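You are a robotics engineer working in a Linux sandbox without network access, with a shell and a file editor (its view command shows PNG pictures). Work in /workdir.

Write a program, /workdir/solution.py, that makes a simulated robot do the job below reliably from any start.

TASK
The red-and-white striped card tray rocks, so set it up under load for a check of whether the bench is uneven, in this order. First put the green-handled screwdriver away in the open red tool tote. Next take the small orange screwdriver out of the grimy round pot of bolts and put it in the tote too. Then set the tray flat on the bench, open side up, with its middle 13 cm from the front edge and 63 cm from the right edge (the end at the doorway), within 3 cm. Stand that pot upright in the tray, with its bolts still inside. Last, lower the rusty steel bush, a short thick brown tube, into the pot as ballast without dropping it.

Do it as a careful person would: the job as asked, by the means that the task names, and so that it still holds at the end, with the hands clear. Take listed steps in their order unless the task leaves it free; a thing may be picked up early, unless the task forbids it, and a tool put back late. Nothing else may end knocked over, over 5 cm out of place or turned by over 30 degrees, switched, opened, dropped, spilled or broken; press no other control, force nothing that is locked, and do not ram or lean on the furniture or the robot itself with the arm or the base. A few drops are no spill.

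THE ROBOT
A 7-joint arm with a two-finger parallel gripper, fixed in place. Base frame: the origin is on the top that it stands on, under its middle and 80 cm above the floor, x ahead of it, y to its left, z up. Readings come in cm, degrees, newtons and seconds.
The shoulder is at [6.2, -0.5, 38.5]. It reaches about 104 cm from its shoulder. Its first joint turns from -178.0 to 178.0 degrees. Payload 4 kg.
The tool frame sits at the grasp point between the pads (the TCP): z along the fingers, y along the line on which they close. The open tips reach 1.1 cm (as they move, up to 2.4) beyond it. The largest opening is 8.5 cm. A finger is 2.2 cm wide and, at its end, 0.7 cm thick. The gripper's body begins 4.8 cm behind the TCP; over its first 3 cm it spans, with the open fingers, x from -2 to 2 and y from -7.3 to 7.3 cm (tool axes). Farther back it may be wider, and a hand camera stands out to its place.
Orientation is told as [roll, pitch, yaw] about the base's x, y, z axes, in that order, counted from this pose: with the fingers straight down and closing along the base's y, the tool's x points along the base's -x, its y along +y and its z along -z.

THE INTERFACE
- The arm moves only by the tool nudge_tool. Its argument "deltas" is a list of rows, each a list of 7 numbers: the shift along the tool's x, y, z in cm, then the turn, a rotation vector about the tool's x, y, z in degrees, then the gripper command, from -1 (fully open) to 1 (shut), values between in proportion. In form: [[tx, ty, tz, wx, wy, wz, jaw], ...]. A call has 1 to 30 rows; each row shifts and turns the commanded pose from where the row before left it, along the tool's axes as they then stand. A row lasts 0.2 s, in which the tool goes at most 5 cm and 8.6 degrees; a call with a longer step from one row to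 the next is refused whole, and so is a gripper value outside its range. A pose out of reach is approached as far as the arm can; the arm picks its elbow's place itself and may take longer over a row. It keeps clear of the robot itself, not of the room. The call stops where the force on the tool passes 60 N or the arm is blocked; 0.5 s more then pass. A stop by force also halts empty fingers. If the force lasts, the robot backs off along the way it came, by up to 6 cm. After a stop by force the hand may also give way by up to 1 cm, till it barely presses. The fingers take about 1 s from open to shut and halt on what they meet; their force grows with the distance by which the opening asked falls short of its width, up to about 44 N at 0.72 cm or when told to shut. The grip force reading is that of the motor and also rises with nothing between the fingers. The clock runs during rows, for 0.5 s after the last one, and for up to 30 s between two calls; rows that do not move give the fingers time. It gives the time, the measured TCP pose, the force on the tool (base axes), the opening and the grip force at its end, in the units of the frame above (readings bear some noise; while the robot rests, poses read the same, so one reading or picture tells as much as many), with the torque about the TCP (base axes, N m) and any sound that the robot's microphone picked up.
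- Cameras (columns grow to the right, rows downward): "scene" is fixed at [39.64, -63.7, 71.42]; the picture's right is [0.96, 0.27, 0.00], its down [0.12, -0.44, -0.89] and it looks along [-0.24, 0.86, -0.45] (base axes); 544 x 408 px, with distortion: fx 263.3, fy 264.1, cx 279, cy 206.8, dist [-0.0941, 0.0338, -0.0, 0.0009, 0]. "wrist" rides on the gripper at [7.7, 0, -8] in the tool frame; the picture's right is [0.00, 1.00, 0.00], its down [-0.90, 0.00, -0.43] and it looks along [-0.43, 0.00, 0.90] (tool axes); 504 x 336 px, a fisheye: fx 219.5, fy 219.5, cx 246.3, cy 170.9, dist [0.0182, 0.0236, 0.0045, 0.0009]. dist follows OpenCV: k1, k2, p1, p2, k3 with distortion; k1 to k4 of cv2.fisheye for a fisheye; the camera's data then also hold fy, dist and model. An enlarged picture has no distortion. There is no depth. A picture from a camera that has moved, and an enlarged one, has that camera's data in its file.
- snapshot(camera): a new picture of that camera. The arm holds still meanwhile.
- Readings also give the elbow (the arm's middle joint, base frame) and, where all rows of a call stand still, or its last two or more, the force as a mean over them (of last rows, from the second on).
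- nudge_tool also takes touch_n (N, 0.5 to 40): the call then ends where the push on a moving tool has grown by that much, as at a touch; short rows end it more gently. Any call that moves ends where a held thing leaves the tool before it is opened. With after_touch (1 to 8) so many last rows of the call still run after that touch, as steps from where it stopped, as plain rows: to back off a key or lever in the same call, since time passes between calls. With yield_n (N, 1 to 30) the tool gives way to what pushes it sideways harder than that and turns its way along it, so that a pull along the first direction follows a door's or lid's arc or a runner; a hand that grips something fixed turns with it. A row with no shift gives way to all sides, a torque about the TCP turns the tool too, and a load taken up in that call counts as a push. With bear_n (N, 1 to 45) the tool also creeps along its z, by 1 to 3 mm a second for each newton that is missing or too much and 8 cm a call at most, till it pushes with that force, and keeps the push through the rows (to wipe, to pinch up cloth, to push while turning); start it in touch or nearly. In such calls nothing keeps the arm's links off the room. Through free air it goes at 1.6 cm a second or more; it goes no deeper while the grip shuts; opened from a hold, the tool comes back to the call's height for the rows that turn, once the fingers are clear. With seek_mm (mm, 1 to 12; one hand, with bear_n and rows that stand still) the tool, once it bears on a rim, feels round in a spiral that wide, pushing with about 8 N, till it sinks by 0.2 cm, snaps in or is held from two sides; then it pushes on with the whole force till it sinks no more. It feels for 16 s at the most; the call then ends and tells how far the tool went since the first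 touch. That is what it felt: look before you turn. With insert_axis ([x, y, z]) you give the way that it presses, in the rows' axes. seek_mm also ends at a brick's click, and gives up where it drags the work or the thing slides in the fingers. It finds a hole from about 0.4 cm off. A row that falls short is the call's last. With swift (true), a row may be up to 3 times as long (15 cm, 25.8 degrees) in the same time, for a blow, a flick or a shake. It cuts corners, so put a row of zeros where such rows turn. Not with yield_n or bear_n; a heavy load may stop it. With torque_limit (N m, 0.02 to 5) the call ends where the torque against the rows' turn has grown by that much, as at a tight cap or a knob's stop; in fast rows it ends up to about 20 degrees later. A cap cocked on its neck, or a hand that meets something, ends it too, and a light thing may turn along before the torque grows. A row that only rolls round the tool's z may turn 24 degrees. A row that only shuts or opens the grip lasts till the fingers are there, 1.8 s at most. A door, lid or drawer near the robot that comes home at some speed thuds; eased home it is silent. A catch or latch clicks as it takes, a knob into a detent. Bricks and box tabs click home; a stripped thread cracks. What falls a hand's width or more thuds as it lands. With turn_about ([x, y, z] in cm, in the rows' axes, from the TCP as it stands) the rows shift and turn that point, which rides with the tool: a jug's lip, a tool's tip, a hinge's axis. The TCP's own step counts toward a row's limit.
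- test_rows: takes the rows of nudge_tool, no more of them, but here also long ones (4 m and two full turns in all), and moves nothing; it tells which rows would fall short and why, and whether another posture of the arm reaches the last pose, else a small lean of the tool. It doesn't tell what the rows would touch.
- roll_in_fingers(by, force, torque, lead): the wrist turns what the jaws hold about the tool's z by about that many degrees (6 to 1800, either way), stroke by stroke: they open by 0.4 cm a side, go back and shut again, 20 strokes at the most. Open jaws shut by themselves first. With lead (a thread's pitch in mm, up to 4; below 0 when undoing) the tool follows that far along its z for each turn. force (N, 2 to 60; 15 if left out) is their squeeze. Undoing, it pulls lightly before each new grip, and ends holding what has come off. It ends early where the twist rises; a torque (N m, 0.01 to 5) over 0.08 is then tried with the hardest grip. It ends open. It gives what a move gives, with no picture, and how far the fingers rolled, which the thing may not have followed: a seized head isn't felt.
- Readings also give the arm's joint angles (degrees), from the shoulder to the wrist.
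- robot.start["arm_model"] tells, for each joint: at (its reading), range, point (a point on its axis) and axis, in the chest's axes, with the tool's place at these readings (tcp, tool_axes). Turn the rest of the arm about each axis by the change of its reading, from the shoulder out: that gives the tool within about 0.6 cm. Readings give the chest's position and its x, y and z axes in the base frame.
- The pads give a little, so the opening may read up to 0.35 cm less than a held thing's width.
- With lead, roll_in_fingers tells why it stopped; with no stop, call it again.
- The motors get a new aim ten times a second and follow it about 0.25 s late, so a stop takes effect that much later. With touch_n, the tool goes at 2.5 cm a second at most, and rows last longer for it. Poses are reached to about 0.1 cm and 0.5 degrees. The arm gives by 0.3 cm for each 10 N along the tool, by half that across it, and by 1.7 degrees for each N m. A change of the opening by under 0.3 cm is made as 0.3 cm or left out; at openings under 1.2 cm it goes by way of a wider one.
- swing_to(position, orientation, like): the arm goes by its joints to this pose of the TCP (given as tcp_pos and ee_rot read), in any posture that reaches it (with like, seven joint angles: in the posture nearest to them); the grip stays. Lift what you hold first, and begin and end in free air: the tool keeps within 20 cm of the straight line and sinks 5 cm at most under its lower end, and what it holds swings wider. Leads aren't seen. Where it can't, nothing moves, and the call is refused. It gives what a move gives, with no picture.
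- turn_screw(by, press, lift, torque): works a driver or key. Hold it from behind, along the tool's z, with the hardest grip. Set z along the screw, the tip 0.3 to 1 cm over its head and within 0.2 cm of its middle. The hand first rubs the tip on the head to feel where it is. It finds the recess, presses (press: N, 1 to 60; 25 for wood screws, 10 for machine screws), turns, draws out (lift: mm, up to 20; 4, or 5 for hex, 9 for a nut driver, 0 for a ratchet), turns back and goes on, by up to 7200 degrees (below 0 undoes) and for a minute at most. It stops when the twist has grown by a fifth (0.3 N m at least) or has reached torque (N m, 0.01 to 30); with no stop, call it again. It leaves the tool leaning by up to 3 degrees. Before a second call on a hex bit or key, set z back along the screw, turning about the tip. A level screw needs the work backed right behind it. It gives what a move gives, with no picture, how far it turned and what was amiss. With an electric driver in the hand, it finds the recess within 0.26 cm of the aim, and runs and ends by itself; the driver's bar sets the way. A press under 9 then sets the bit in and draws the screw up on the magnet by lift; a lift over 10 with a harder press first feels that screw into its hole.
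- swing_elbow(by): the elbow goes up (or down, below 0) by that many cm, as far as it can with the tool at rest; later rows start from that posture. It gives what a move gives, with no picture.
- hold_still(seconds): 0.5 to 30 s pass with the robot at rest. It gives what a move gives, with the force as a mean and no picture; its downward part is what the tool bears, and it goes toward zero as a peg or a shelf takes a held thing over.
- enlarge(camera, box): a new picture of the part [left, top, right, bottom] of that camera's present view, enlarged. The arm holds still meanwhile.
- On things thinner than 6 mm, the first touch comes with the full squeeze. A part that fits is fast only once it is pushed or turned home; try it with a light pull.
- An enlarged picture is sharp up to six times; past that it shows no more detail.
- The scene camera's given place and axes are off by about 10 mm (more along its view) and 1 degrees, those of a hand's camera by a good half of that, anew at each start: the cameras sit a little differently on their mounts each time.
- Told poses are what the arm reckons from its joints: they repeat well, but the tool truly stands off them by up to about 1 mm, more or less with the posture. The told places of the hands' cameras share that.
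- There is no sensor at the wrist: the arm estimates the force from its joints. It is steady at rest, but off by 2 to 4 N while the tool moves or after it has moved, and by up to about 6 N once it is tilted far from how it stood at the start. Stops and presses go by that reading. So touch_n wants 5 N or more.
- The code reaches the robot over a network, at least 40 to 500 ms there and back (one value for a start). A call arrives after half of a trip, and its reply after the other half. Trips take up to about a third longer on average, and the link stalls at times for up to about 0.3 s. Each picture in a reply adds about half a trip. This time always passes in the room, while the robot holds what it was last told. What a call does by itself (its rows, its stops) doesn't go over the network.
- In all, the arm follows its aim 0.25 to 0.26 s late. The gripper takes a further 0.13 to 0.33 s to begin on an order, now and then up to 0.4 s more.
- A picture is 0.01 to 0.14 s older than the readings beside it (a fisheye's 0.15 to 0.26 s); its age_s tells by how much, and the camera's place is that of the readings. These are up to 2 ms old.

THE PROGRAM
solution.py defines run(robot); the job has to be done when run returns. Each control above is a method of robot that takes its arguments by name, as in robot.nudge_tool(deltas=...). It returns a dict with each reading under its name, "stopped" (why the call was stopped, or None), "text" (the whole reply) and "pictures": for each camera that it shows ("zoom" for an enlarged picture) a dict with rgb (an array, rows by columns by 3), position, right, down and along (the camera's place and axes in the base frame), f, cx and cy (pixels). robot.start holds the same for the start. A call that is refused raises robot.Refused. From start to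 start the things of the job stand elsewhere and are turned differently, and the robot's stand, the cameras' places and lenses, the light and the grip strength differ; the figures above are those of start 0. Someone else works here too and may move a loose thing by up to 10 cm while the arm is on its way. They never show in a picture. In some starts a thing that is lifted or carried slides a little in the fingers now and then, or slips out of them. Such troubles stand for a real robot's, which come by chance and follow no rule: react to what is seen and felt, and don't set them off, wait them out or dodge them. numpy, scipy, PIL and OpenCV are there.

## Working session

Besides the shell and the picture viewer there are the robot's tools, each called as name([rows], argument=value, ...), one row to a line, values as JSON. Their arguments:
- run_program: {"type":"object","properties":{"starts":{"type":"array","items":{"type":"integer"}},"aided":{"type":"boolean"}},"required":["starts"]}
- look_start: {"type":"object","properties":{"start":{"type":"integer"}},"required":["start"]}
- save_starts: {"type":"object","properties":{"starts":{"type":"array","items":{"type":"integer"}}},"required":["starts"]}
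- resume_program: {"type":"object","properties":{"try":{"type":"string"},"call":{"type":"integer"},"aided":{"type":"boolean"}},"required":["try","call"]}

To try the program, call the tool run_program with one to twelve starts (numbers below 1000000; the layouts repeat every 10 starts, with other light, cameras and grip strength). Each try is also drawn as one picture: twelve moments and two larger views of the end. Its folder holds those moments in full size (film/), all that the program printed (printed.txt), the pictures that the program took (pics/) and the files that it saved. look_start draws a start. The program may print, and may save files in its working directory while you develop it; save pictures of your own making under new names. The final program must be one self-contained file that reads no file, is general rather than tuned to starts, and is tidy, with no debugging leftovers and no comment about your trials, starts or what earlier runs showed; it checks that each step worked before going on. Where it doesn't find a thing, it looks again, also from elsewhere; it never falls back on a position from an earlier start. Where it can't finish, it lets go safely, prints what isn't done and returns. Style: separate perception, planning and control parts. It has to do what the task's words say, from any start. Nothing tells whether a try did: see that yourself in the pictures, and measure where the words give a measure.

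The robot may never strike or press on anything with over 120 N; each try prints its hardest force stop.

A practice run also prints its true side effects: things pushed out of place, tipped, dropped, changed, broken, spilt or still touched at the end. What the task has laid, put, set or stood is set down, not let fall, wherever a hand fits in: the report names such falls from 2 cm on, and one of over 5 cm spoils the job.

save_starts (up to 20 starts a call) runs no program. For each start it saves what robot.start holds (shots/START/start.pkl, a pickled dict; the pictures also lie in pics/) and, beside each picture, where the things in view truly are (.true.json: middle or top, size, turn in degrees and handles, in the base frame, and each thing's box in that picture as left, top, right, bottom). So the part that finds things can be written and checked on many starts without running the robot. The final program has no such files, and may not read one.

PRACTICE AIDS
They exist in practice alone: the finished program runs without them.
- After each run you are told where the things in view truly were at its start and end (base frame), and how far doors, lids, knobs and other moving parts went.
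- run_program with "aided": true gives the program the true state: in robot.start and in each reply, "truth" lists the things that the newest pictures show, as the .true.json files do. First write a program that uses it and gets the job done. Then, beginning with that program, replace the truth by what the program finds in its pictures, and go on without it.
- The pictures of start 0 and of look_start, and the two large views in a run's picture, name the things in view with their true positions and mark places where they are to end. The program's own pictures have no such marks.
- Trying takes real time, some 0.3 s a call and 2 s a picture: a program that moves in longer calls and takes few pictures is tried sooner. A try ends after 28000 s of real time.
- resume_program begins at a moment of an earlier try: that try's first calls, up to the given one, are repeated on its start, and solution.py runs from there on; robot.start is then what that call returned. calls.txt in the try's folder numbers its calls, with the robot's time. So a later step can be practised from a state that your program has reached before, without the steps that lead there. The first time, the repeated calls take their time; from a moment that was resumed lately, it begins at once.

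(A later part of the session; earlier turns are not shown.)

```bash
cd /workdir && awk '/INJECT DROP orange/{f=1} f' runs/030_start4/log.txt | cut -c1-170 | grep -v "find_tote\|LOCATE\|^   #\|CARRY" | head -50; echo; grep -n "truth open red" -B8 runs/030_start6/log.txt | cut -c1-170 | head -40
```

```text
TEXT INJECT DROP orange screwdriver 1 [43.11 38.32 16.36]
      truth in hand [-0.33  0.03 12.06] at [43.3, 38.3, 4.3] tilt 40
!! SETBACK in check_grip: the orange screwdriver slipped out of the fingers
RECOVER ()
 find_screwdriver orange screwdriver v[27, 28] [ 41.95  39.08   6.47 -19.47 135.58   0.  ] e0.34 c0.99 s1.00 ERR [0.36 0.17 0.32] tyaw 78.0 ttilt 40/136 0.5s
 find_screwdriver orange screwdriver v[29, 30] [ 42.01  39.07   6.46 -19.7  135.09   0.  ] e0.40 c0.97 s1.00 ERR [0.44 0.15 0.32] tyaw 78.0 ttilt 40/135 0.5s
PUT_AWAY (orange screwdriver)
 find_tray card tray v[31, 32] [ 21.84  24.76   0.   134.95   0.     0.  ] e0.79 c0.74 s1.00 ERR [ 0.04 -0.04 -0.05] tyaw 135.0 ttilt 0/0 0.8s
 transfer (orange screwdriver) -> (Grasp([43.78 38.43  7.76] z[-0.67  0.24 -0.71] x[ 0.66 -0.24 -0.71] c2.1), F([21.13 25.47  1.16] z[-0.71  0.71  0.  ])) 2.6s
TAKE_HOLD (orange screwdriver, Grasp([43.78 38.43  7.76] z[-0.67  0.24 -0.71] x[ 0.66 -0.24 -0.71] c2.1))
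 find_again orange screwdriver v[33] [ 41.74  39.1    6.46 -19.7  135.09   0.  ] e0.21 c0.88 s1.00 ERR [0.17 0.18 0.32] tyaw 78.0 ttilt 40/135 0.2s
 glance (orange screwdriver) -> 0.27 0.2s
      truth in hand [2.32 0.11 2.53] at [43.3, 38.4, 5.5] tilt 40
SET_DOWN (F([21.13 25.47  1.16] z[-0.71  0.71  0.  ]))
 lower (F([21.13 25.47  1.16] z[-0.71  0.71  0.  ])) -> 0.03 0.0s
LET_GO ()
 find_screwdriver orange screwdriver v[34, 35] [ 20.89  25.44   1.19 134.12  91.93   0.  ] e0.81 c0.99 s1.00 ERR [-0.02 -0.2   0.1 ] tyaw -135.0 ttilt 88/92 0.6s
PUT_AWAY (orange screwdriver)
 find_tray card tray v[36, 37] [ 21.82  24.82   0.   135.     0.     0.  ] e0.79 c0.70 s1.00 ERR [ 0.02  0.02 -0.05] tyaw 135.0 ttilt 0/0 0.7s
 transfer (orange screwdriver) -> (Grasp([20.56 25.78  3.37] z[ 0.02 -0.02 -1.  ] x[ 0.7  -0.72  0.03] c2.1), F([21.11 25.53  1.16] z[-0.71  0.71 -0.  ])) 0.6s
TAKE_HOLD (orange screwdriver, Grasp([20.56 25.78  3.37] z[ 0.02 -0.02 -1.  ] x[ 0.7  -0.72  0.03] c2.1))
 find_again orange screwdriver v[38] [ 20.83  25.45   1.14 134.12  91.93   0.  ] e0.77 c1.00 s1.00 ERR [-0.08 -0.19  0.05] tyaw -135.0 ttilt 88/92 0.1s
 glance (orange screwdriver) -> 0.06 0.1s
      truth in hand [-2.22 -0.16  2.22] at [19.2, 27.5, 2.2] tilt 88
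SET_DOWN (F([21.11 25.53  1.16] z[-0.71  0.71 -0.  ]))
 lower (F([21.11 25.53  1.16] z[-0.71  0.71 -0.  ])) -> -0.01 0.0s
LET_GO ()
      truth small orange screwdriver: [19.4, 27.5, 1.2] -> [19.4, 27.5, 1.0] yaw -134.0 tilt 88
 find_screwdriver orange screwdriver v[39, 40] [ 21.18  25.49   1.18 135.1   92.11   0.  ] e0.79 c0.99 s1.00 ERR [-0.06 -0.18  0.08] tyaw -134.0 ttilt 88/92 0.6s
PUT_AWAY (orange screwdriver)
 find_tray card tray v[41, 42] [ 21.82  24.78   0.   134.94   0.     0.  ] e0.79 c0.68 s1.00 ERR [ 0.02 -0.02 -0.05] tyaw 135.0 ttilt 0/0 0.8s
 transfer (orange screwdriver) -> (Grasp([20.84 25.83  3.38] z[ 0.03 -0.03 -1.  ] x[ 0.71 -0.71  0.04] c2.1), F([21.12 25.49  1.16] z[-0.71  0.71 -0.  ])) 0.6s
TAKE_HOLD (orange screwdriver, Grasp([20.84 25.83  3.38] z[ 0.03 -0.03 -1.  ] x[ 0.71 -0.71  0.04] c2.1))
 find_again orange screwdriver v[43] [ 21.1   25.48   1.15 135.1   92.11   0.  ] e0.76 c1.00 s1.00 ERR [-0.14 -0.19  0.05] tyaw -134.0 ttilt 88/92 0.1s
 glance (orange screwdriver) -> 0.08 0.1s
SET_DOWN (F([21.12 25.49  1.16] z[-0.71  0.71 -0.  ]))
 lower (F([21.12 25.49  1.16] z[-0.71  0.71 -0.  ])) -> -0.06 0.0s
LET_GO ()
      truth small orange screwdriver: [19.4, 27.4, 1.1] -> [19.4, 27.3, 1.0] yaw -134.0 tilt 88
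 find_screwdriver orange screwdriver v[44, 45] [ 21.3   25.23   1.22 135.1   92.26   0.  ] e0.77 c0.99 s1.00 ERR [ 0.06 -0.24  0.11] tyaw -134.0 ttilt 88/92 0.7s
PUT_AWAY (orange screwdriver)
 find_tray card tray v[46, 47] [ 21.82  24.78   0.   134.9    0.     0.  ] e0.79 c0.70 s1.00 ERR [ 0.02 -0.02 -0.05] tyaw 135.0 ttilt 0/0 0.8s
 transfer (orange screwdriver) -> (Grasp([20.96 25.57  3.39] z[ 0.03 -0.03 -1.  ] x[ 0.71 -0.71  0.04] c2.1), F([21.11 25.48  1.16] z[-0.71  0.71 -0.  ])) 0.7s
TAKE_HOLD (orange screwdriver, Grasp([20.96 25.57  3.39] z[ 0.03 -0.03 -1.  ] x[ 0.71 -0.71  0.04] c2.1))
 find_again orange screwdriver v[48] [ 21.13  25.35   1.15 135.1   92.26   0.  ] e0.76 c1.00 s1.00 ERR [-0.11 -0.12  0.05] tyaw -134.0 ttilt 88/92 0.1s
 glance (orange screwdriver) -> 0.21 0.1s
SET_DOWN (F([21.11 25.48  1.16] z[-0.71  0.71 -0.  ]))
 lower (F([21.11 25.48  1.16] z[-0.71  0.71 -0.  ])) -> -0.03 0.0s
LET_GO ()
      truth small orange screwdriver: [19.2, 27.5, 1.2] -> [19.2, 27.5, 1.0] yaw -135.0 tilt 88

98-   #98 swing 0  t187.7 p[76.99, -7.65, 24.16] r[-16.3, -15.9, 32.1] F[-1.9, -0.4, -0.8] w2.76/25.6 q [49, 18, 68, -14, 42, -136]  
99- find_again tool tote v[16] [87.96  1.15  0.   -0.31  0.    0.  ] e0.89 c0.72 s0.53 ERR [-0.04  0.15  0.  ] tyaw 0.0 ttilt 0/0 0.4s
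100- glance (tool tote) -> 0.11 0.4s
101-   #102 nudge 15 12 t194.8 p[76.94, -7.52, 17.09] r[-16.3, -15.9, 32.1] F[-1.8, 0.0, 0.4] w2.76/26.0 q [54, 17, 72, -16, 34, -135]  
102-   #103 nudge 10 12 t197.6 p[73.93, -3.77, 17.2] r[-8.4, -11.9, 32.0] F[-0.1, -0.8, -1.8] w2.76/26.0 q [53, 15, 70, -17, 45, -135]  
103-   #104 nudge 10 12 t200.3 p[75.55, -5.55, 15.28] r[13.9, -18.2, 25.1] F[-1.8, -0.7, -1.3] w2.76/26.0 q [64, 3, 51, -28, 63, -126]  
104-   #105 nudge 21 12 t205.2 p[77.71, -3.38, 5.6] r[2.6, -20.2, 63.2] F[-0.6, -6.2, -0.3] w2.76/25.8 q [77, -1, 38, -21, 64, -96]  
105-      truth in hand [-4.88 -0.22  2.36] at [80.1, 2.1, 3.0] tilt 157
106:      truth open red tool tote: [88.0, 1.0, 9.0] -> [87.9, 1.6, 9.0] yaw 0.0 tilt 0
```

```bash
cd /workdir; ls; wc -l src/*.py; cat dev/build.sh; cat dev/inject.py
```

```text
__pycache__
dev
pics
runs
shots
solution.py
src
start0
view
  439 src/1_geometry.py
  529 src/2_perception.py
  380 src/3_planning.py
  112 src/4_control.py
  467 src/5_job.py
 1927 total
#!/bin/bash
cd /workdir
cat src/[1-5]_*.py > solution.py
if [ "$1" != final ]; then cat dev/tail.py >> solution.py; fi
if [ -n "$2" ]; then cat $2 >> solution.py; fi
python3 -m py_compile solution.py && wc -l solution.py


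# ---------------- development: let each thing go once while it is carried
import random as _rnd
_dropped = set(); _inj = {"on": False}
_carry0, _follow0 = Handler.carry, Arm.follow
def _carry(s, goal):
    if s.held not in _dropped:
        _inj.update(on=True, count=0, at=(3 if s.at[0, 3] < 35 else 5) if s.held is GREEN else 1 if s.held is ORANGE else _rnd.choice([1, 2, 3]), shape=s.held)
    try: return _carry0(s, goal)
    finally: _inj["on"] = False
def _follow(s, path, pace, touch=None):
    _follow0(s, path, pace, touch)
    if _inj["on"]:
        _inj["count"] += 1
        if _inj["count"] == _inj["at"]:
            _dropped.add(_inj["shape"]); _log("TEXT INJECT DROP", _inj["shape"].name, _inj["at"], s.tool[:3, 3])
            s.set_opening(s.opening + (1.2 if _inj["shape"] in SCREWDRIVERS else 0.5)); s.settle(); s.settle(); s.set_opening(0.0)
Handler.carry, Arm.follow = _carry, _follow
```

```bash
cd /workdir; cat src/3_planning.py
```

```text
# =====================================================================================
# PLANNING: poses in, tool poses and paths out
# =====================================================================================

class Setback(Exception):
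    """Something went wrong that a fresh look and another attempt may mend."""


@dataclass
class Grasp:
    tool: np.ndarray
    width: float  # of what comes between the pads
    opening: float  # on the way in
    cost: float

    @property
    def play(self):
        """By how much the fingers open to let go."""
        return 1.5 if self.width < 1.0 else 1.0

    def fits(self, opening):
        """Whether fingers that have shut to this opening hold what they were meant to."""
        return 0.4 * self.width < opening < self.width + 0.7


def rod_grasps(point, way, width, slants, cost=0.0):
    """Grasps across a round thing that lies or leans, with the fingers slanted the way that it points."""
    down = unit(way * way[2] - UP)
    for slant, roll, bite in itertools.product(slants, (0, -12, 12, -25, 25), (1.2, 1.0, 0.8, 0.6, 0.4, 0.2)):
        below = turn(way, roll) @ down
        axes = turn(np.cross(below, way), slant) @ np.column_stack([-way, np.cross(way, below), below])
        tool = backed_off(frame(point, axes), Hand.tip(width) - bite)
        yield Grasp(tool, width, width + 1.8, cost + abs(slant - slants[0]) / 8 + abs(roll) / 12 + 2 * (1.2 - bite))


def stowing_grasps(shape, pose):
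    """Grasps of a screwdriver's handle with which it can be laid in the tote."""
    return rod_grasps(pose[:3], axes_of(pose)[:, 2], 2 * shape.radius, (32, 26, 20, 14))


def screwdriver_grasps(shape, pose):
    """Grasps anywhere along a screwdriver."""
    way = axes_of(pose)[:, 2]
    for (first, last, radius), end in itertools.product(shape.sections, (1, -1)):
        for z in np.arange(first + 1.0, last - 0.5, 2.4):
            yield from rod_grasps(pose[:3] + z * way, end * way, 2 * radius, (0, 28, -28), abs(z) / 4)


def wall_grasps(pose, point, outward, cost):
    """Both ways to pinch an upright wall, with the fingertips at a point in the thing's own frame."""
    for side in (-90, 90):
        tips = frame_of(pose) @ frame(point, fingers_down(outward + side))
        yield Grasp(backed_off(tips, Hand.tip(0.0)), 0.3, 2.4, cost)


def tray_grasps(pose):
    for outward, along in itertools.product((0, 90, 180, 270), (0.0, -2.5, 2.5)):
        point = heading(outward) * np.r_[Tray.FOOT, 0] + along * heading(outward + 90) + 0.75 * UP
        yield from wall_grasps(pose, point, outward, abs(along) / 2 + (3.0 if outward % 180 == 0 else 0.0))


def pot_grasps(pose):
    for outward in np.arange(0.0, 360.0, 15.0):
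        yield from wall_grasps(pose, Pot.RADIUS * heading(outward) + (Pot.HEIGHT - 3.0) * UP, outward, 0.0)


def bush_grasps(pose):
    width = 2 * BUSH.radius
    if tilt_of(pose) > 45:
        for end in (1, -1):
            yield from rod_grasps(pose[:3], end * axes_of(pose)[:, 2], width, (0,))
        return
    for side, (height, cost) in itertools.product(np.arange(0.0, 360.0, 15.0), ((0.5, 0.0), (1.7, 4.0))):
        tips = frame_of(pose) @ frame(height * UP, fingers_down(side))
        yield Grasp(backed_off(tips, Hand.tip(width)), width, width + 2.2, cost)


def grasps_of(shape, pose):
    if shape in SCREWDRIVERS:
        return screwdriver_grasps(shape, pose)
    return {TRAY: tray_grasps, POT: pot_grasps, BUSH: bush_grasps}[shape](pose)


def resting(shape, at, spot):
    """A thing's frame, turned as little as can be, when it rests level on a spot."""
    level = UP if at[2, 2] > 0.7 else unit(at[:3, 2] * (1, 1, 0))
    at = frame(spot, aligning(at[:3, 2], level) @ at[:3, :3])
    return shifted(at, (spot[2] - carried(at, shape.surface())[:, 2].min()) * UP)


class World:
    """What is known of the room."""

    def __init__(self):
        self.bench = None
        self.poses = {STAND: np.zeros(6)}

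    def set_bench(self, bench):
        self.bench = bench
        self.poses[FLAT_CLUTTER] = self.poses[TALL_CLUTTER] = np.r_[bench.corner, bench.azimuth, 0, 0]

    def inside(self, thing, holder):
        return thing in self.poses and holder in self.poses and holder.holds(self.poses[holder], self.poses[thing])

    def enter(self, shape, pose):
        """Take down a thing's pose. A screwdriver that lies is apt to be seen too high, so it is let down a little."""
        if shape in SCREWDRIVERS and abs(tilt_of(pose) - 90) < 15:
            gap = self.gap(frame_of(pose), shape.surface(), (shape, FLAT_CLUTTER))
            pose = pose - np.clip(min(gap, to_base(pose, shape.surface())[:, 2].min()), 0.0, 1.0) * np.eye(6)[Z]
        self.poses[shape] = pose

    def gap(self, frames, points, ignore=()):
        """For each frame, how near the points that ride with it come to anything on the bench."""
        points = carried(frames, points)
        gaps = np.full(points.shape[:-2], 10.0)
        for shape, pose in self.poses.items():
            if shape not in ignore:
                gaps = np.minimum(gaps, shape.distance(to_local(pose, points)).min(axis=-1))
        return gaps


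class Planner:
    APPROACH = 9.0  # a grasp is approached along the fingers from this far

    # Tool poses, in the tote's frame, that thread the hand in between a wall and the carrying bar.
    TOTE_ENTRY = np.array([(-5.0, -8.6, 17.5, -142, 19, -156), (-6.5, -7.4, 14.7, -145, 21, -168),
                           (-8.5, -5.0, 11.8, -114, 38, -160), (-5.0, -4.6, 3.9, -105, 21, -155)])

    def __init__(self, kinematics, world):
        self.kinematics, self.world = kinematics, world
        self.failed = []  # tool poses of grasps that came to nothing

    # ---- the empty hand

    def route(self, start, goal):
        """Waypoints that take the empty hand to a pose, over whatever is in the way."""
        middle = between(start, goal, [0.5])[0]
        spins = self.kinematics.spin(np.array([start, middle, goal]))
        if abs(wrap(spins[1] - spins[::2].mean())) > 90:
            middle[:3, :3] = middle[:3, :3] @ turn(UP, 180)  # the short way round would cross the wrist's stop
        for height in (0, 18, 24, 30, 36):
            path = [start] + [shifted(f, max(height - f[2, 3], 0) * UP) for f in (start, middle, goal)] + [goal]
            if self.world.gap(sampled(path[1:-1], 10)[1:-1], Hand.points(Hand.MAX_OPENING)).min() > 2.0:
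                break
        return path[1:]

    def viewpoint(self, target, distance, slant, spin):
        """A tool pose, with the wrist wound up by about spin, at which the camera looks down on a target.

        slant is the camera's offset from the target for each unit of height; it gives way to the arm's reach.
        """
        tools, costs, downs = [], [], [fingers_down(side) for side in range(0, 360, 10)]
        for inward in np.arange(-0.96, 1.3, 0.12):
            sight = -unit(UP + slant - inward * heading(azimuth_of(target)))
            axes = np.array([aligning(down @ Hand.SIGHT, sight) @ down for down in downs])
            for farther in (0, 5, 10):
                tools.extend(frame(target - (distance + farther) * sight - axes @ Hand.CAMERA, axes))
                costs.extend([500 * abs(inward) + 15 * farther] * len(axes))
        tools = np.array(tools)
        costs = np.array(costs) + np.abs(self.kinematics.spin(tools) - spin)
        costs += 25 * np.maximum(20 - self.kinematics.joints(tools)[0][:, 5], 0)  # a straight wrist tends to flip
        order = np.argsort(costs)
        for tool in tools[order[self.kinematics.comfort(tools)[order] > 5]]:
            if self.world.gap(tool, Hand.points(Hand.MAX_OPENING)) > 3.0:
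                return tool
        raise Setback("there is no place to look from")

    def strain(self, tool, opening, ignore=()):
        """A cost for having the hand come to a pose along its fingers; infinite where it can't."""
        line = between(tool, backed_off(tool, self.APPROACH), [0.0, 0.15, 0.3, 0.6, 1.0])
        comfort = self.kinematics.comfort(line).min()
        if comfort < -15 or carried(tool, Hand.points(opening))[:, 2].min() < 0.15:
            return np.inf
        gap = self.world.gap(line, Hand.points(opening), ignore).min()
        return np.inf if gap < 0.25 else 2 * max(1.5 - gap, 0) + max(10 - comfort, 0) / 5

    def grasp(self, shape, choices=grasps_of, onward=lambda grasp: (0.0, None)):
        """The best grasp of a thing, and what goes with it: onward gives a further cost and its plan."""
        pose, best = self.world.poses[shape], (np.inf, None, None)
        ignore = (FLAT_CLUTTER,) if self.world.bench.measure(pose[:3])[1] > 22 else ()
        for grasp in sorted(choices(shape, pose), key=lambda g: g.cost):
            cost = grasp.cost + self.strain(grasp.tool, grasp.opening, ignore) if grasp.cost < best[0] else np.inf
            if cost < best[0] and self.world.gap(grasp.tool, Hand.points(grasp.width), (shape, *ignore)) > 0.1:
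                cost += sum(2.0 for tool in self.failed if np.less(separation(tool, grasp.tool), (1.5, 8.0)).all())
                further, plan = onward(grasp)
                best = min(best, (cost + further, grasp, plan), key=lambda option: option[0])
        if best[1] is None:
            raise Setback(f"there is no room to grasp the {shape.name}")
        return best[1:]

    # ---- moving a thing across the bench

    def transfer(self, shape, spots, turns):
        """A grasp, and the frame in which the thing is to rest: on the first spot that will do, with one turn."""
        for spot in spots:
            with contextlib.suppress(Setback):
                return self.transfer_to(shape, spot, turns)
        raise Setback(f"there is no room to move the {shape.name}")

    def transfer_to(self, shape, spot, turns):
        start = frame_of(self.world.poses[shape])
        goals = [resting(shape, frame(spot, turn(UP, angle) @ start[:3, :3]), spot) for angle in turns]

        def onward(grasp):
            best = (np.inf, None)
            for angle, goal in zip(turns, goals):
                tool, cost = goal @ np.linalg.inv(start) @ grasp.tool, abs(angle) / 30
                if cost < best[0] and self.kinematics.turns_freely(grasp.tool, tool):
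                    cost += self.strain(tool, grasp.width + grasp.play, (shape,))
                    best = min(best, (cost, goal), key=lambda option: option[0])
            return best
        return self.grasp(shape, onward=onward)

    def carry(self, shape, in_hand, start, goal, room):
        """Level legs that keep a held thing low, with so much room under it, and end above the goal."""
        distance, angle = separation(start, goal)
        line = between(start, goal, np.linspace(0, 1, 2 + int(distance + angle / 8)))
        load, hand = carried(in_hand, shape.surface()), Hand.points(3.0)
        undersides = carried(line, load)[..., 2].min(axis=1)
        height, needed, ignore = max(room, undersides[0]), [], (shape, STAND)
        for tool, underside in zip(line, undersides):
            while height < 30:
                lifted = shifted(tool, (height - underside) * UP)
                if (self.world.gap(shifted(lifted, (0.3 - room) * UP), load, ignore) > 0.3
                        and self.world.gap(lifted, hand, ignore) > 0.25):
                    break
                height += 0.3
            needed.append(height)
        legs, first = [], 0
        while first < len(line) - 1:
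            height = max(needed[first:first + (4 if first == 0 else 12)])
            last = len(line) - 1 if height == needed[-1] else np.searchsorted(needed, height, "right") - 3
            legs.append([shifted(line[i], (height - undersides[i]) * UP) for i in (first, (first + last) // 2, last)])
            first = last
        return legs

    def tray_entry(self, seated, tool):
        """The pot only just fits: frames that dip one edge into the tray, draw it to the wall and level it there."""
        side = heading(self.world.poses[TRAY][YAW] + 90)
        side *= 1 if side @ (seated - tool)[:3, 3] > 0 else -1  # away from the hand, the way that the pot sags
        pivot = np.r_[seated[:2, 3], Tray.HEIGHT] + POT.radius * side
        lean, level = turn(np.cross(UP, side), 10), shifted(seated, 0.8 * UP)
        dipped = frame(pivot - lean @ pivot, lean) @ level
        return [shifted(dipped, 2.0 * UP - 1.2 * side), shifted(dipped, -1.2 * side),
                *(shifted(at, 0.7 * side) for at in (dipped, level, seated))]

    def bush_spots(self, bolts):
        """Spots for the bush's foot, the best first.

        On the round shanks the bush would tip and roll the bolts over. So it is stood on their heads, backed by
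        the wall, where that is firm; failing that, it goes where the least of the bolts is under it.
        """
        pot = self.world.poses[POT]
        bodies = np.reshape([to_base(bolt, BOLT.surface()) for bolt in bolts], (-1, 3))
        heads = np.reshape([to_base(bolt, BOLT_HEAD) for bolt in bolts], (-1, 3))

        def firmness(spot):
            """How far off the bush may be till it tips inwards or misses a head, times the heads under it."""
            offsets = (heads - spot) * (1, 1, 0)
            reach = offsets @ heading(azimuth_of(pot[:3] - spot) + np.arange(-75, 76, 5)).T
            covered = BUSH.radius + 0.25 - np.linalg.norm(offsets, axis=1, keepdims=True)
            return np.minimum(reach, covered).max(axis=0, initial=0.0).min() * (covered > 0).sum()

        def crowding(spot):
            return np.maximum(BUSH.radius + 0.5 - np.linalg.norm((bodies - spot)[:, :2], axis=1), 0).sum()

        on_heads = max(to_base(pot, ring(Pot.BORE - BUSH.radius, Pot.FLOOR + BOLT_HEIGHT, 180)), key=firmness)
        on_floor = sorted(to_base(pot, np.vstack([ring(r, Pot.FLOOR, 12) for r in (1.4, 1.0)])), key=crowding)
        return [on_heads, *on_floor] if firmness(on_heads) > 0.4 else on_floor

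    def pot_entry(self, goal):
        """Frames that take the bush down into the pot clear of the wall, then sideways to just above its goal."""
        pot = self.world.poses[POT]
        above = shifted(goal, (pot[Z] + Pot.FLOOR + BOLT_HEIGHT + 0.7 + BUSH.sections[0][1] - goal[2, 3]) * UP)
        clear = shifted(above, 0.7 * heading(azimuth_of(pot[:3] - goal[:3, 3])))
        return [shifted(clear, (Pot.HEIGHT - BOLT_HEIGHT) * UP), clear, above]

    def tray_goal(self, target):
        """Where near the target the tray has the most room, and the things that are in its way there."""
        start, square = self.world.poses[TRAY], self.world.bench.azimuth + 90
        square = start[YAW] + wrap(square - start[YAW], 180)
        movable = [shape for shape in (BUSH, POT) if not self.world.inside(shape, TRAY)]

        def in_the_way(goal):
            sweep = [pose_of(f) for f in between(frame_of(start), frame_of(goal), np.linspace(0, 1, 12))]
            gaps = {s: [Tray.outside(to_local(p, to_base(self.world.poses[s], s.surface()))).min() for p in sweep]
                    for s in movable}
            return [s for s, gap in gaps.items() if min(gap) < min(1.0, gap[0] - 0.1) or gap[-1] < 1.4]

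        offsets = [np.zeros(3)] + [r * heading(a) for r in (0.4, 0.8) for a in range(0, 360, 45)]
        goals = [np.r_[target + offset, square, 0, 0] for offset in offsets]
        return min(((goal, in_the_way(goal)) for goal in goals), key=lambda g: (POT in g[1], BUSH in g[1]))

    def parking_spots(self, shape, tray_goal):
        """Free spots on the front strip that the tray and the pot won't pass over, the nearest first."""
        world, radius = self.world, shape.radius if tilt_of(self.world.poses[shape]) < 45 else shape.reach
        from_right, from_front = np.meshgrid(np.arange(5.0, 100.0), np.arange(radius + 2.5, 23.0 - radius))
        spots = world.bench.point(from_right.ravel(), from_front.ravel())
        gaps = world.gap(frame(spots, np.eye(3)), np.outer([1.0, 2.0, 5.0], UP), (shape, FLAT_CLUTTER))
        for tray in between(frame_of(world.poses[TRAY]), frame_of(tray_goal), np.linspace(0, 1, 12)):
            gaps = np.minimum(gaps, Tray.outside(to_local(pose_of(tray), spots)))
        if shape is BUSH and POT in world.poses:
            way = np.linspace(world.poses[POT][:3], tray_goal[:3], 12)
            gaps = np.minimum(gaps, np.linalg.norm(spots[:, None] - way, axis=2).min(axis=1) - Pot.RADIUS)
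        gaps -= radius
        costs = np.linalg.norm(spots - world.poses[shape][:3], axis=1) + 8 * np.maximum(3.5 - gaps, 0)
        return peaks(spots[gaps > 1.5], -costs[gaps > 1.5], 5, 3.0)

    def clearings(self, shape):
        """Spots for a screwdriver along the tray's middle, and the turn that makes it point to the back."""
        tray, back = self.world.poses[TRAY], self.world.bench.azimuth + 90
        back += wrap(tray[YAW] - back, 180)
        overhangs = shape.reach > Tray.FOOT[0]
        height = Tray.HEIGHT + shape.sections[-1][2] - shape.radius if overhangs else Tray.FLOOR
        spots = [tray[:3] + along * heading(back) + height * UP for along in (1.0, 3.5 if overhangs else -2.0)]
        return spots, [wrap(back - self.world.poses[shape][YAW])]

    # ---- the way into the tote

    def tote_path(self, shape, in_hand, opening, waypoints):
        """Bend a way into the tote till hand and screwdriver have room. Gives its cost, the room and the path."""
        tote = frame_of(self.world.poses[TOTE])
        inside = World()
        inside.poses = {s: p for s, p in self.world.poses.items() if s in (TOTE, GREEN, ORANGE) and s is not shape}
        hand, load = Hand.points(opening), carried(in_hand, shape.surface())
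        hand, load = thinned(hand[hand[:, 2] > -20], 0.9), thinned(load, 0.7)
        ends = carried(in_hand, np.outer([shape.sections[0][0], shape.sections[-1][1]], UP))

        def path_of(changes):
            changes = changes.reshape(-1, 6)
            path = tote @ waypoints @ frame(changes[:, :3], Rotation.from_rotvec(changes[:, 3:] / 10).as_matrix())
            return [shifted(path[0], 10 * UP), *path]

        def shortfall(tools, points, margin):
            points = carried(tools, points)
            gaps = np.min([s.distance(to_local(p, points)) for s, p in inside.poses.items()], axis=0)
            return np.sqrt((np.maximum(margin - gaps, 0) ** 4).sum(axis=1) + 1e-9)

        def residuals(changes):
            tools = sampled(path_of(changes), 6)
            hand_low, load_low = (carried(tools, points)[..., 2].min(axis=1) - Tote.FLOOR for points in (hand, load))
            across = to_local(self.world.poses[TOTE], tools[:, :3, 3])[:, 1]
            drops = carried(tools[-1], ends)[:, 2] - Tote.FLOOR - (shape.radius, shape.sections[-1][2])
            return np.concatenate([
                shortfall(tools, hand, 1.3), shortfall(tools, load, 0.9), 5 * np.maximum(0.3 - hand_low, 0),
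                5 * np.maximum(-load_low, 0), [5 * load_low[-1]], np.maximum(drops - 1.2, 0),
                np.maximum(np.abs(across) - Tote.WIDE + 1.0, 0), np.maximum(-self.kinematics.comfort(tools), 0) / 5,
                0.03 * changes])

        fit = least_squares(residuals, np.zeros(6 * len(waypoints)), max_nfev=25, ftol=0.01)
        path = path_of(fit.x)
        return fit.cost, inside.gap(sampled(path, 12), Hand.points(opening)).min(), path

    def tote_entry(self, shape, in_hand, opening, start):
        """The way into the tote, by the side that the screwdriver is turned to if there is room."""
        tote, options = frame_of(self.world.poses[TOTE]), []
        for side, along in itertools.product((1, -1), (0.0, -3.0, -6.0, 3.0)):
            poses = self.TOTE_ENTRY * (1, side, 1, side, 1, side) + along * np.eye(6)[X]
            waypoints = frame(poses[:, :3], axes_of(poses))
            rod = carried(in_hand, shape.surface())
            crowding = max(2.5 - self.world.gap(tote @ waypoints[-1], rod, (TOTE, shape)), 0)
            if self.kinematics.turns_freely(start, tote @ waypoints[0]):
                options.append((separation(start, tote @ waypoints[0])[1] / 30 + abs(along) / 10 + crowding, waypoints))
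        plans = []
        for _, waypoints in sorted(options, key=lambda option: option[0]):
            plans.append(self.tote_path(shape, in_hand, opening, waypoints))
            if plans[-1][0] < 1.0:
                break
        plans = [plan for plan in plans if plan[0] < 6.0 and plan[1] > 0.45]
        if not plans:
            raise Setback(f"the {shape.name} won't go into the tote as it is held")
        return min(plans, key=lambda plan: plan[0])[2]

    def stowing(self, shape):
        """A grasp of a screwdriver, how it then sits in the hand, and its way into the tote."""
        grasp = self.grasp(shape, stowing_grasps)[0]
        in_hand = np.linalg.inv(grasp.tool) @ frame_of(self.world.poses[shape])
        return grasp, in_hand, self.tote_entry(shape, in_hand, grasp.width + grasp.play, grasp.tool)
```

```bash
cd /workdir; cat src/5_job.py
```

```text
# =====================================================================================
# THE JOB: look, plan, act and check, step by step
# =====================================================================================

class Scout:
    """Takes the camera about and keeps what is known of the room up to date."""
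    NUDGE = 13.0  # how far from its last place a thing is looked for first
    SWING = (-100.0, 50.0)  # the azimuths between which the arm can swing by its joints, clear of the mast
    SPINS = (-30.0, 90.0)  # how far the wrist may stay wound up for a look; below that, it leans towards the mast

    def __init__(self, arm, planner):
        self.arm, self.planner, self.world, self.camera = arm, planner, planner.world, Camera(arm)

    def travel(self, tool):
        self.arm.follow(self.planner.route(self.arm.tool, tool), Arm.BRISK)
        self.arm.right_elbow()

    def look(self, target, span, distance, slants, spin=None):
        """Views of a round patch of the bench, one at each slant."""
        views = []
        for slant in slants:
            wound = np.clip(self.planner.kinematics.spin(self.arm.tool), *self.SPINS) if spin is None else spin
            self.travel(self.planner.viewpoint(target, distance, slant, wound))
            views.append(self.camera.shoot(target + ring(span, 0, 12)))
        return views

    def swing_out(self, azimuth):
        """Bring the arm, in its usual posture, high over the bench, the camera facing away from the robot."""
        now, azimuth = azimuth_of(self.arm.tool[:3, 3]), np.clip(azimuth, *self.SWING)
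        if now != np.clip(now, *self.SWING):
            back = frame(np.zeros(3), turn(UP, np.clip(now, *self.SWING) - now))
            self.arm.feel_along([back @ self.arm.tool], Arm.STEADY)
        tool = frame(60 * heading(azimuth) + 45 * UP, turn(heading(azimuth - 90), 25) @ fingers_down(azimuth))
        self.arm.swing(tool, self.planner.kinematics.joints(tool)[0])

    def unflip_wrist(self):
        if self.arm.wrist_is_flipped:
            azimuth = azimuth_of(self.arm.tool[:3, 3])
            self.travel(frame(55 * heading(azimuth) + 42 * UP, self.arm.tool[:3, :3]))
            self.swing_out(azimuth)

    def spot_tote(self):
        """Swing the camera about till a large red thing shows."""
        azimuths = [azimuth_of(self.arm.tool[:3, 3]), *np.linspace(*self.SWING[::-1], 4)]
        for _ in range(8):
            azimuth = np.clip(azimuths.pop(0) if azimuths else 0.0, *self.SWING)
            self.swing_out(azimuth)
            view = self.camera.shoot(65 * heading(azimuth) + ring(55, 0, 12))
            middle, area = red_patch(view)
            if area > 400 and abs(wrap(azimuth_of(middle) - azimuth)) < 20:
                return view, middle * (1, 1, 0)
            if area > 100:
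                azimuths.insert(0, azimuth_of(middle))
        raise Setback("the tool tote is nowhere in sight")

    def survey(self):
        """Calibrate the camera, and find the tote, the bench's edges and the things on the bench."""
        first, rough = self.spot_tote()
        along, across = heading(azimuth_of(rough)), heading(azimuth_of(rough) + 90)
        strip = self.look(50 * along, 30, 46, [-0.25 * across], 100)
        strip += self.look(44 * along, 30, 48, [0.18 * along], 0)
        views = [first]
        for side in (-1, 1):
            views += self.look(rough, 32, 52, [0.3 * side * across - 0.45 * along], -50 * side)
        strip += self.look(50 * along, 30, 46, [0.25 * across], -100)  # last, to come round the mast from afar
        views += strip
        self.camera.mount, agreeing = calibrate_mount(views)
        if agreeing < 100 or not self.note(TOTE, views, rough, 18):
            raise Setback("the tool tote can't be made out")
        bench, score = find_bench(views, self.world.poses[TOTE])
        if score < 0.42:
            raise Setback("the bench's edges can't be made out")
        self.world.set_bench(bench)
        self.camera.gains = colour_balance(strip, bench)
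        for view in strip:
            view.set_gains(self.camera.gains)
        for shape in (TRAY, POT, BUSH, GREEN, ORANGE):
            self.note(shape, strip, 48 * along, 36)

    def note(self, shape, views, centre, radius):
        """Take down a thing's pose if the views show it near a place. Tells whether they do."""
        sighting = find(shape, views, centre, radius)
        if sighting is None and shape is BUSH and POT in self.world.poses:
            sighting = find_bush_in_pot(views, self.world.poses[POT])
        if sighting is not None:
            self.world.enter(shape, sighting.pose)
        return sighting is not None

    def close_look(self, shape, pose):
        """Two views of a thing from either side of it."""
        tote = self.world.poses[TOTE]
        if shape is not TOTE and Tote.holds(tote, pose):
            side = np.sign(to_local(tote, pose[:3])[1]) * heading(tote[YAW] + 90)
            return self.look(pose[:3], 13, 34, [out * side - 0.4 * heading(tote[YAW]) for out in (0.02, 0.45)])
        slant = 0.36 * heading(self.world.bench.azimuth if shape in (POT, BUSH) else pose[YAW] + 90)
        slant *= np.sign(slant @ (self.arm.tool[:3, 3] - pose[:3])) or 1
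        middle = to_base(pose, 4 * UP) if shape is GREEN else pose[:3]
        span, distance = {TOTE: (32, 52), TRAY: (14, 28), GREEN: (14, 28)}.get(shape, (10, 28))
        return self.look(middle, span, distance, [slant, -slant])

    def inspect(self, shape):
        """Look closely for a thing at its last place, and again if it isn't quite there. Gives the views, or None."""
        for _ in range(3):
            expected = self.world.poses[shape]
            views = self.close_look(shape, expected)
            if not self.note(shape, views, expected[:3], self.NUDGE):
                return None
            if np.linalg.norm(self.world.poses[shape][:3] - expected[:3]) < 3.5:
                break
        return views

    def search(self, shape, spot):
        """Look widely for a thing round a spot, then closely. Gives the close views, or None."""
        slant = 0.3 * heading(self.world.bench.azimuth + 90)
        found = self.note(shape, self.look(spot, 24, 42, [slant, -slant]), spot, 24)
        return self.inspect(shape) if found else None

    def seek(self, shape):
        """Close views of a thing that is near its last place, or None."""
        last = self.world.poses.get(shape)
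        return None if last is None else self.inspect(shape) or self.search(shape, last[:3] * (1, 1, 0))

    def locate(self, shape):
        """Close views of a thing, wherever along the bench it is."""
        views = self.seek(shape)
        for front, right in itertools.product((12.0, 35.0), (62.0, 40.0, 84.0, 20.0)):
            views = views or self.search(shape, self.world.bench.point(right, front))
        if views is None:
            raise Setback(f"the {shape.name} can't be found")
        return views

    def refresh(self, shapes):
        """Find each of some things afresh, in the views of the one before where these show it."""
        views = None
        for shape in shapes:
            last = self.world.poses.get(shape)
            if views is None or last is None or not self.note(shape, views, last[:3], 2.0):
                views = self.locate(shape)

    def keep_track(self, views):
        """Follow the things that some views show to be gone from their places."""
        for shape in (TRAY, POT, BUSH):
            if shape in self.world.poses:
                there = assess(shape, views, frame_of(self.world.poses[shape]))
                if there.seen > 0.5 and there.edges < 0.45:
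                    self.note(shape, views, there.pose[:3], self.NUDGE)

    def glance(self, shape, behind=None):
        """Find a thing again from where the hand is, leaving out what is hidden. Tells how far it has moved."""
        pose = self.world.poses[shape]
        outline = ring(shape.reach + 3, 0, 12) if shape in (TOTE, TRAY) else 1.3 * shape.surface()
        view = self.camera.shoot(to_base(pose, outline))
        if behind is not None:
            view.hide_behind(behind)
        sighting = find_again(shape, view, pose, self.NUDGE if shape in (TOTE, TRAY) else 3.0)
        if not (sighting.score > 0.5 if shape in SCREWDRIVERS else convincing(shape, sighting)):
            raise Setback(f"the {shape.name} isn't where it was")
        self.world.poses[shape] = sighting.pose
        return np.linalg.norm(sighting.pose[:3] - pose[:3])

    def in_hand(self, shape, expected):
        """How the held thing sits in the hand."""
        tool = self.arm.tool
        view = self.camera.shoot(carried(tool @ expected, 1.2 * shape.surface()))
        sighting = find_in_hand(shape, view, tool, expected, self.arm.opening)
        return np.linalg.inv(tool) @ sighting.at if convincing(shape, sighting) else expected


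class Handler:
    """Picks things up, carries them and sets them down, checking as it goes. Goals are frames of the thing."""

    def __init__(self, scout):
        self.scout, self.arm, self.planner, self.world = scout, scout.arm, scout.planner, scout.world
        self.held = self.grasp = self.origin = self.in_hand = None
        self.way_out = []  # tool poses that lead back to free air

    @property
    def at(self):
        return self.arm.tool @ self.in_hand

    def tool_for(self, at):
        return at @ np.linalg.inv(self.in_hand)

    def thread(self, path, touch):
        """Feel the way through a tight place, and remember the way back."""
        for waypoint in path:
            self.way_out.append(self.arm.tool)
            self.arm.follow([waypoint], Arm.SLOW, touch)

    def withdraw(self):
        while self.way_out:
            self.arm.follow(self.way_out[-1:], Arm.SLOW, touch=15)
            self.way_out.pop()

    def take_hold(self, shape, grasp):
        self.grasp, self.in_hand = grasp, np.linalg.inv(grasp.tool) @ frame_of(self.world.poses[shape])
        self.scout.travel(backed_off(grasp.tool, Planner.APPROACH))
        self.arm.set_opening(grasp.opening)
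        self.thread([backed_off(grasp.tool, 4.5)], touch=10)
        if self.scout.glance(shape) > 1.0:
            raise Setback(f"the {shape.name} has been moved")
        self.origin = frame_of(self.world.poses[shape])
        self.thread([self.tool_for(self.origin)], touch=10)
        self.arm.set_opening(0.0)
        if not grasp.fits(self.arm.opening):
            self.arm.set_opening(max(grasp.opening, self.arm.opening + 1.0))
            raise Setback(f"the fingers missed the {shape.name}")
        self.held, self.way_out = shape, []

    def pick_up(self, shape, grasp):
        self.take_hold(shape, grasp)
        self.arm.follow([shifted(self.arm.tool, 1.2 * UP)], Arm.SLOW)

    def check_grip(self):
        """Make sure that the thing is still in the fingers; if not, it is to be looked for below them."""
        self.arm.settle()
        if not self.grasp.fits(self.arm.opening):
            shape, self.held = self.held, None
            self.world.poses[shape] = pose_of(resting(shape, self.at, self.at[:3, 3] * (1, 1, 0)))
            raise Setback(f"the {shape.name} slipped out of the fingers")

    def has_slid(self):
        """Check the hold, and tell whether it has changed. A screwdriver is seen end on, so its grip alone tells."""
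        self.check_grip()
        if self.held in SCREWDRIVERS:
            return False
        before, self.in_hand = self.in_hand, self.scout.in_hand(self.held, self.in_hand)
        return np.greater(separation(before, self.in_hand), (0.6, 6.0)).any()

    def carry(self, goal):
        """Bring the held thing to above a goal, planning anew whenever it has slid in the fingers."""
        room = 4.0 if self.held in SCREWDRIVERS else 1.2
        for _ in range(6):
            for rise, *leg in self.planner.carry(self.held, self.in_hand, self.arm.tool, self.tool_for(goal), room):
                self.arm.follow([rise], Arm.STEADY)
                if self.has_slid():
                    break
                for waypoint in leg:
                    self.arm.follow([waypoint], Arm.STEADY)
                    self.arm.right_elbow()
            else:
                if not self.has_slid():
                    return
        raise Setback(f"the {self.held.name} keeps sliding in the fingers")

    def glance(self, shape):
        return self.scout.glance(shape, carried(self.at, self.held.surface()))

    def lower(self, goal, creep):
        """Go down to a goal, creeping over the last of the way, till the thing rests. Tells how far short that is."""
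        tool = self.tool_for(goal)
        self.way_out.append(self.arm.tool)
        if (self.arm.tool - tool)[2, 3] > creep:
            self.arm.feel_along([shifted(tool, creep * UP)], Arm.SLOW, touch=10)
        for _ in range(2):  # a touch that comes early is tried a second time
            self.arm.feel_along([shifted(tool, -0.5 * UP)], Arm.CREEP, touch=6)
            if (self.arm.tool - tool)[2, 3] < 0.5:
                break
        self.check_grip()
        return (self.arm.tool - tool)[2, 3]

    def let_go(self, straight_back=True):
        self.world.poses[self.held], opening = pose_of(self.at), self.arm.opening + self.grasp.play
        self.held = self.grasp = None
        if straight_back:
            self.way_out = [backed_off(self.arm.tool, Planner.APPROACH)]
        self.arm.set_opening(opening)
        self.withdraw()
        self.arm.set_opening(Hand.MAX_OPENING)

    def set_down(self, goal, creep, allowed):
        """Set the thing down from above its goal, unless it meets something by more than is allowed too early."""
        self.arm.follow([self.tool_for(shifted(goal, (self.at - goal)[2, 3] * UP))], Arm.SLOW)
        if self.lower(goal, creep) > allowed:
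            raise Setback(f"something is in the way of the {self.held.name}")
        self.let_go()

    def recover(self):
        """Get the hand back into free air, open. What it holds goes back where it came from, or else straight down."""
        if self.grasp is not None:
            self.planner.failed.append(self.grasp.tool)
        for attempt in range(4):
            with contextlib.suppress(Setback):
                if attempt > 0:
                    self.arm.unwind()
                if self.held is not None:
                    self.check_grip()
                if attempt == 3 and self.held is not None:
                    self.origin = resting(self.held, self.at, self.at[:3, 3] * (1, 1, 0))
                else:
                    self.withdraw()
                    if self.held is not None:
                        self.carry(self.origin)
                if self.held is not None:
                    self.set_down(self.origin, creep=0.8, allowed=np.inf)
                self.grasp = None
                return self.arm.set_opening(Hand.MAX_OPENING)


class Job:
    TRAY_FROM_RIGHT, TRAY_FROM_FRONT = 63.0, 13.0
    TURNS = (0, -30, 30, -60, 60, -90, 90)  # by which a round thing may be turned on its way
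    STEPS = ("green screwdriver in the tote", "orange screwdriver in the tote", "tray at its place",
             "pot upright in the tray", "bush in the pot")
    MOVES, SETBACKS = 30, 6  # the most moves in all, and the most setbacks in a row

    def __init__(self, robot):
        self.world = World()
        self.planner = Planner(Kinematics(robot.start), self.world)
        self.scout = Scout(Arm(robot), self.planner)
        self.hand = Handler(self.scout)
        self.done = 0  # how many of the steps have been seen to be done
        self.placed = set()  # the things that the hand has set down where they belong

    # ---- what is to be so

    @property
    def target(self):
        return self.world.bench.point(self.TRAY_FROM_RIGHT, self.TRAY_FROM_FRONT)

    def is_put_away(self, shape):
        """Look for a screwdriver. One that was felt to reach the tote's floor may be hidden under the bar."""
        views = self.scout.seek(shape) if shape in self.placed else self.scout.locate(shape)
        if views is None:
            return True
        self.scout.keep_track(views)
        return self.world.inside(shape, TOTE)

    def tray_is_set(self):
        return TRAY in self.placed and np.linalg.norm(self.world.poses[TRAY][:3] - self.target) < 2.2

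    def pot_is_seated(self):
        pot = self.world.poses[POT]
        return self.world.inside(POT, TRAY) and pot[Z] < Tray.FLOOR + 0.5 and tilt_of(pot) < 4.0

    # ---- the moves

    def put_away(self, shape):
        hand = self.hand
        self.placed.discard(shape)
        try:
            grasp, in_hand, path = self.planner.stowing(shape)
        except Setback:
            return self.lay_clear(shape)
        hand.pick_up(shape, grasp)
        hand.carry(path[1] @ in_hand)
        for _ in range(3):
            if hand.glance(TOTE) < 0.5:
                break
            path = self.planner.tote_entry(shape, in_hand, grasp.width + grasp.play, path[0])
            hand.carry(path[1] @ in_hand)
        hand.way_out = [path[0]]
        hand.thread([*path[1:-1], between(path[-2], path[-1], [0.8])[0]], touch=12)
        if hand.lower(path[-1] @ in_hand, np.inf) > 2.0:
            raise Setback(f"the {shape.name} didn't reach the tote's floor")
        self.placed.add(shape)
        hand.let_go(straight_back=False)

    def move(self, shape, spots, turns, slack=0.8):
        grasp, goal = self.planner.transfer(shape, spots, turns)
        self.hand.pick_up(shape, grasp)
        self.hand.carry(goal)
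        self.hand.set_down(goal, creep=slack, allowed=slack)

    def lay_clear(self, shape):
        """A screwdriver that is too hemmed in for a grasp that suits the tote is first laid in the open tray."""
        self.scout.locate(TRAY)
        self.move(shape, *self.planner.clearings(shape), slack=2.0)

    def park(self, shape, tray_goal):
        """Set a thing aside that is in the tray's way."""
        self.move(shape, self.planner.parking_spots(shape, tray_goal), self.TURNS)

    def set_tray(self):
        goal, in_the_way = self.planner.tray_goal(self.target)
        if in_the_way:
            return self.park(in_the_way[0], goal)
        if self.world.inside(POT, TRAY) or self.world.inside(BUSH, TRAY):
            self.slide_tray(frame_of(goal))
        else:
            self.move(TRAY, [goal[:3]], [goal[YAW] - self.world.poses[TRAY][YAW]])
        self.placed.add(TRAY)

    def slide_tray(self, goal):
        """A tray with a load in it is too heavy to lift by a wall, so it is drawn along the bench."""
        hand, load = self.hand, [shape for shape in (POT, BUSH) if self.world.inside(shape, TRAY)]
        hand.take_hold(TRAY, self.planner.grasp(TRAY)[0])
        hand.arm.feel_along([shifted(hand.tool_for(goal), 0.1 * UP)], Arm.SLOW, touch=30)
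        for shape in load:
            self.world.poses[shape] = pose_of(hand.at @ np.linalg.inv(hand.origin) @ frame_of(self.world.poses[shape]))
        hand.let_go()

    def stand_pot(self):
        hand = self.hand
        if self.world.inside(BUSH, TRAY) and not self.world.inside(BUSH, POT):
            return self.park(BUSH, self.world.poses[TRAY])
        grasp, goal = self.planner.transfer(POT, [self.world.poses[TRAY][:3] + Tray.FLOOR * UP], self.TURNS)
        hand.pick_up(POT, grasp)
        hand.carry(goal)
        if hand.glance(TRAY) > 2.0 or not self.tray_is_set():
            raise Setback("the card tray has been moved")
        goal[:2, 3] = self.world.poses[TRAY][:2]
        *entry, seated = self.planner.tray_entry(goal, hand.arm.tool)
        hand.thread([hand.tool_for(at) for at in entry], touch=10)
        if hand.lower(seated, np.inf) > 0.7:
            raise Setback("the pot didn't reach the tray's floor")
        hand.let_go()

    def lower_bush(self):
        hand = self.hand
        views = self.scout.locate(POT)
        pot = self.world.poses[POT]
        grasp, goal = self.planner.transfer(BUSH, self.planner.bush_spots(find_bolts(views, pot)), self.TURNS)
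        hand.pick_up(BUSH, grasp)
        hand.carry(self.planner.pot_entry(goal)[0])
        if hand.glance(POT) > 1.0:
            raise Setback("the pot has been moved")
        goal[:2, 3] += (self.world.poses[POT] - pot)[:2]
        hand.thread([hand.tool_for(at) for at in self.planner.pot_entry(goal)], touch=10)
        hand.lower(goal, np.inf)
        hand.let_go()

    # ---- the order of things

    def next_move(self, look_for_tote):
        """Look at what matters now, and give the move that comes next; None when all is done."""
        if self.world.bench is None:
            return self.scout.survey
        with contextlib.suppress(Setback):
            self.scout.unflip_wrist()
        for shape in SCREWDRIVERS[self.done:]:
            if look_for_tote:
                self.scout.locate(TOTE)
            if not self.is_put_away(shape):
                return functools.partial(self.put_away, shape)
            self.done, look_for_tote = self.done + 1, False
        self.done = len(SCREWDRIVERS)
        self.scout.refresh((TRAY, POT, BUSH))
        for is_done, move in ((self.tray_is_set(), self.set_tray), (self.pot_is_seated(), self.stand_pot),
                              (self.world.inside(BUSH, POT), self.lower_bush)):
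            if not is_done:
                return move
            self.done += 1
        return None

    def do(self):
        """Work till all steps are done or there is no way on. Gives the steps that are left."""
        setbacks = 0
        for _ in range(self.MOVES):
            try:
                move = self.next_move(look_for_tote=setbacks > 0)
                if move is None:
                    break
                move()
                setbacks = 0
            except Setback as setback:
                print(f"Setback: {setback}")
                self.hand.recover()
                setbacks += 1
                if setbacks == self.SETBACKS:
                    break
        return self.STEPS[self.done:]


def run(robot):
    left = Job(robot).do()
    print("Not done: " + "; ".join(left) if left else "The job is done.")
```

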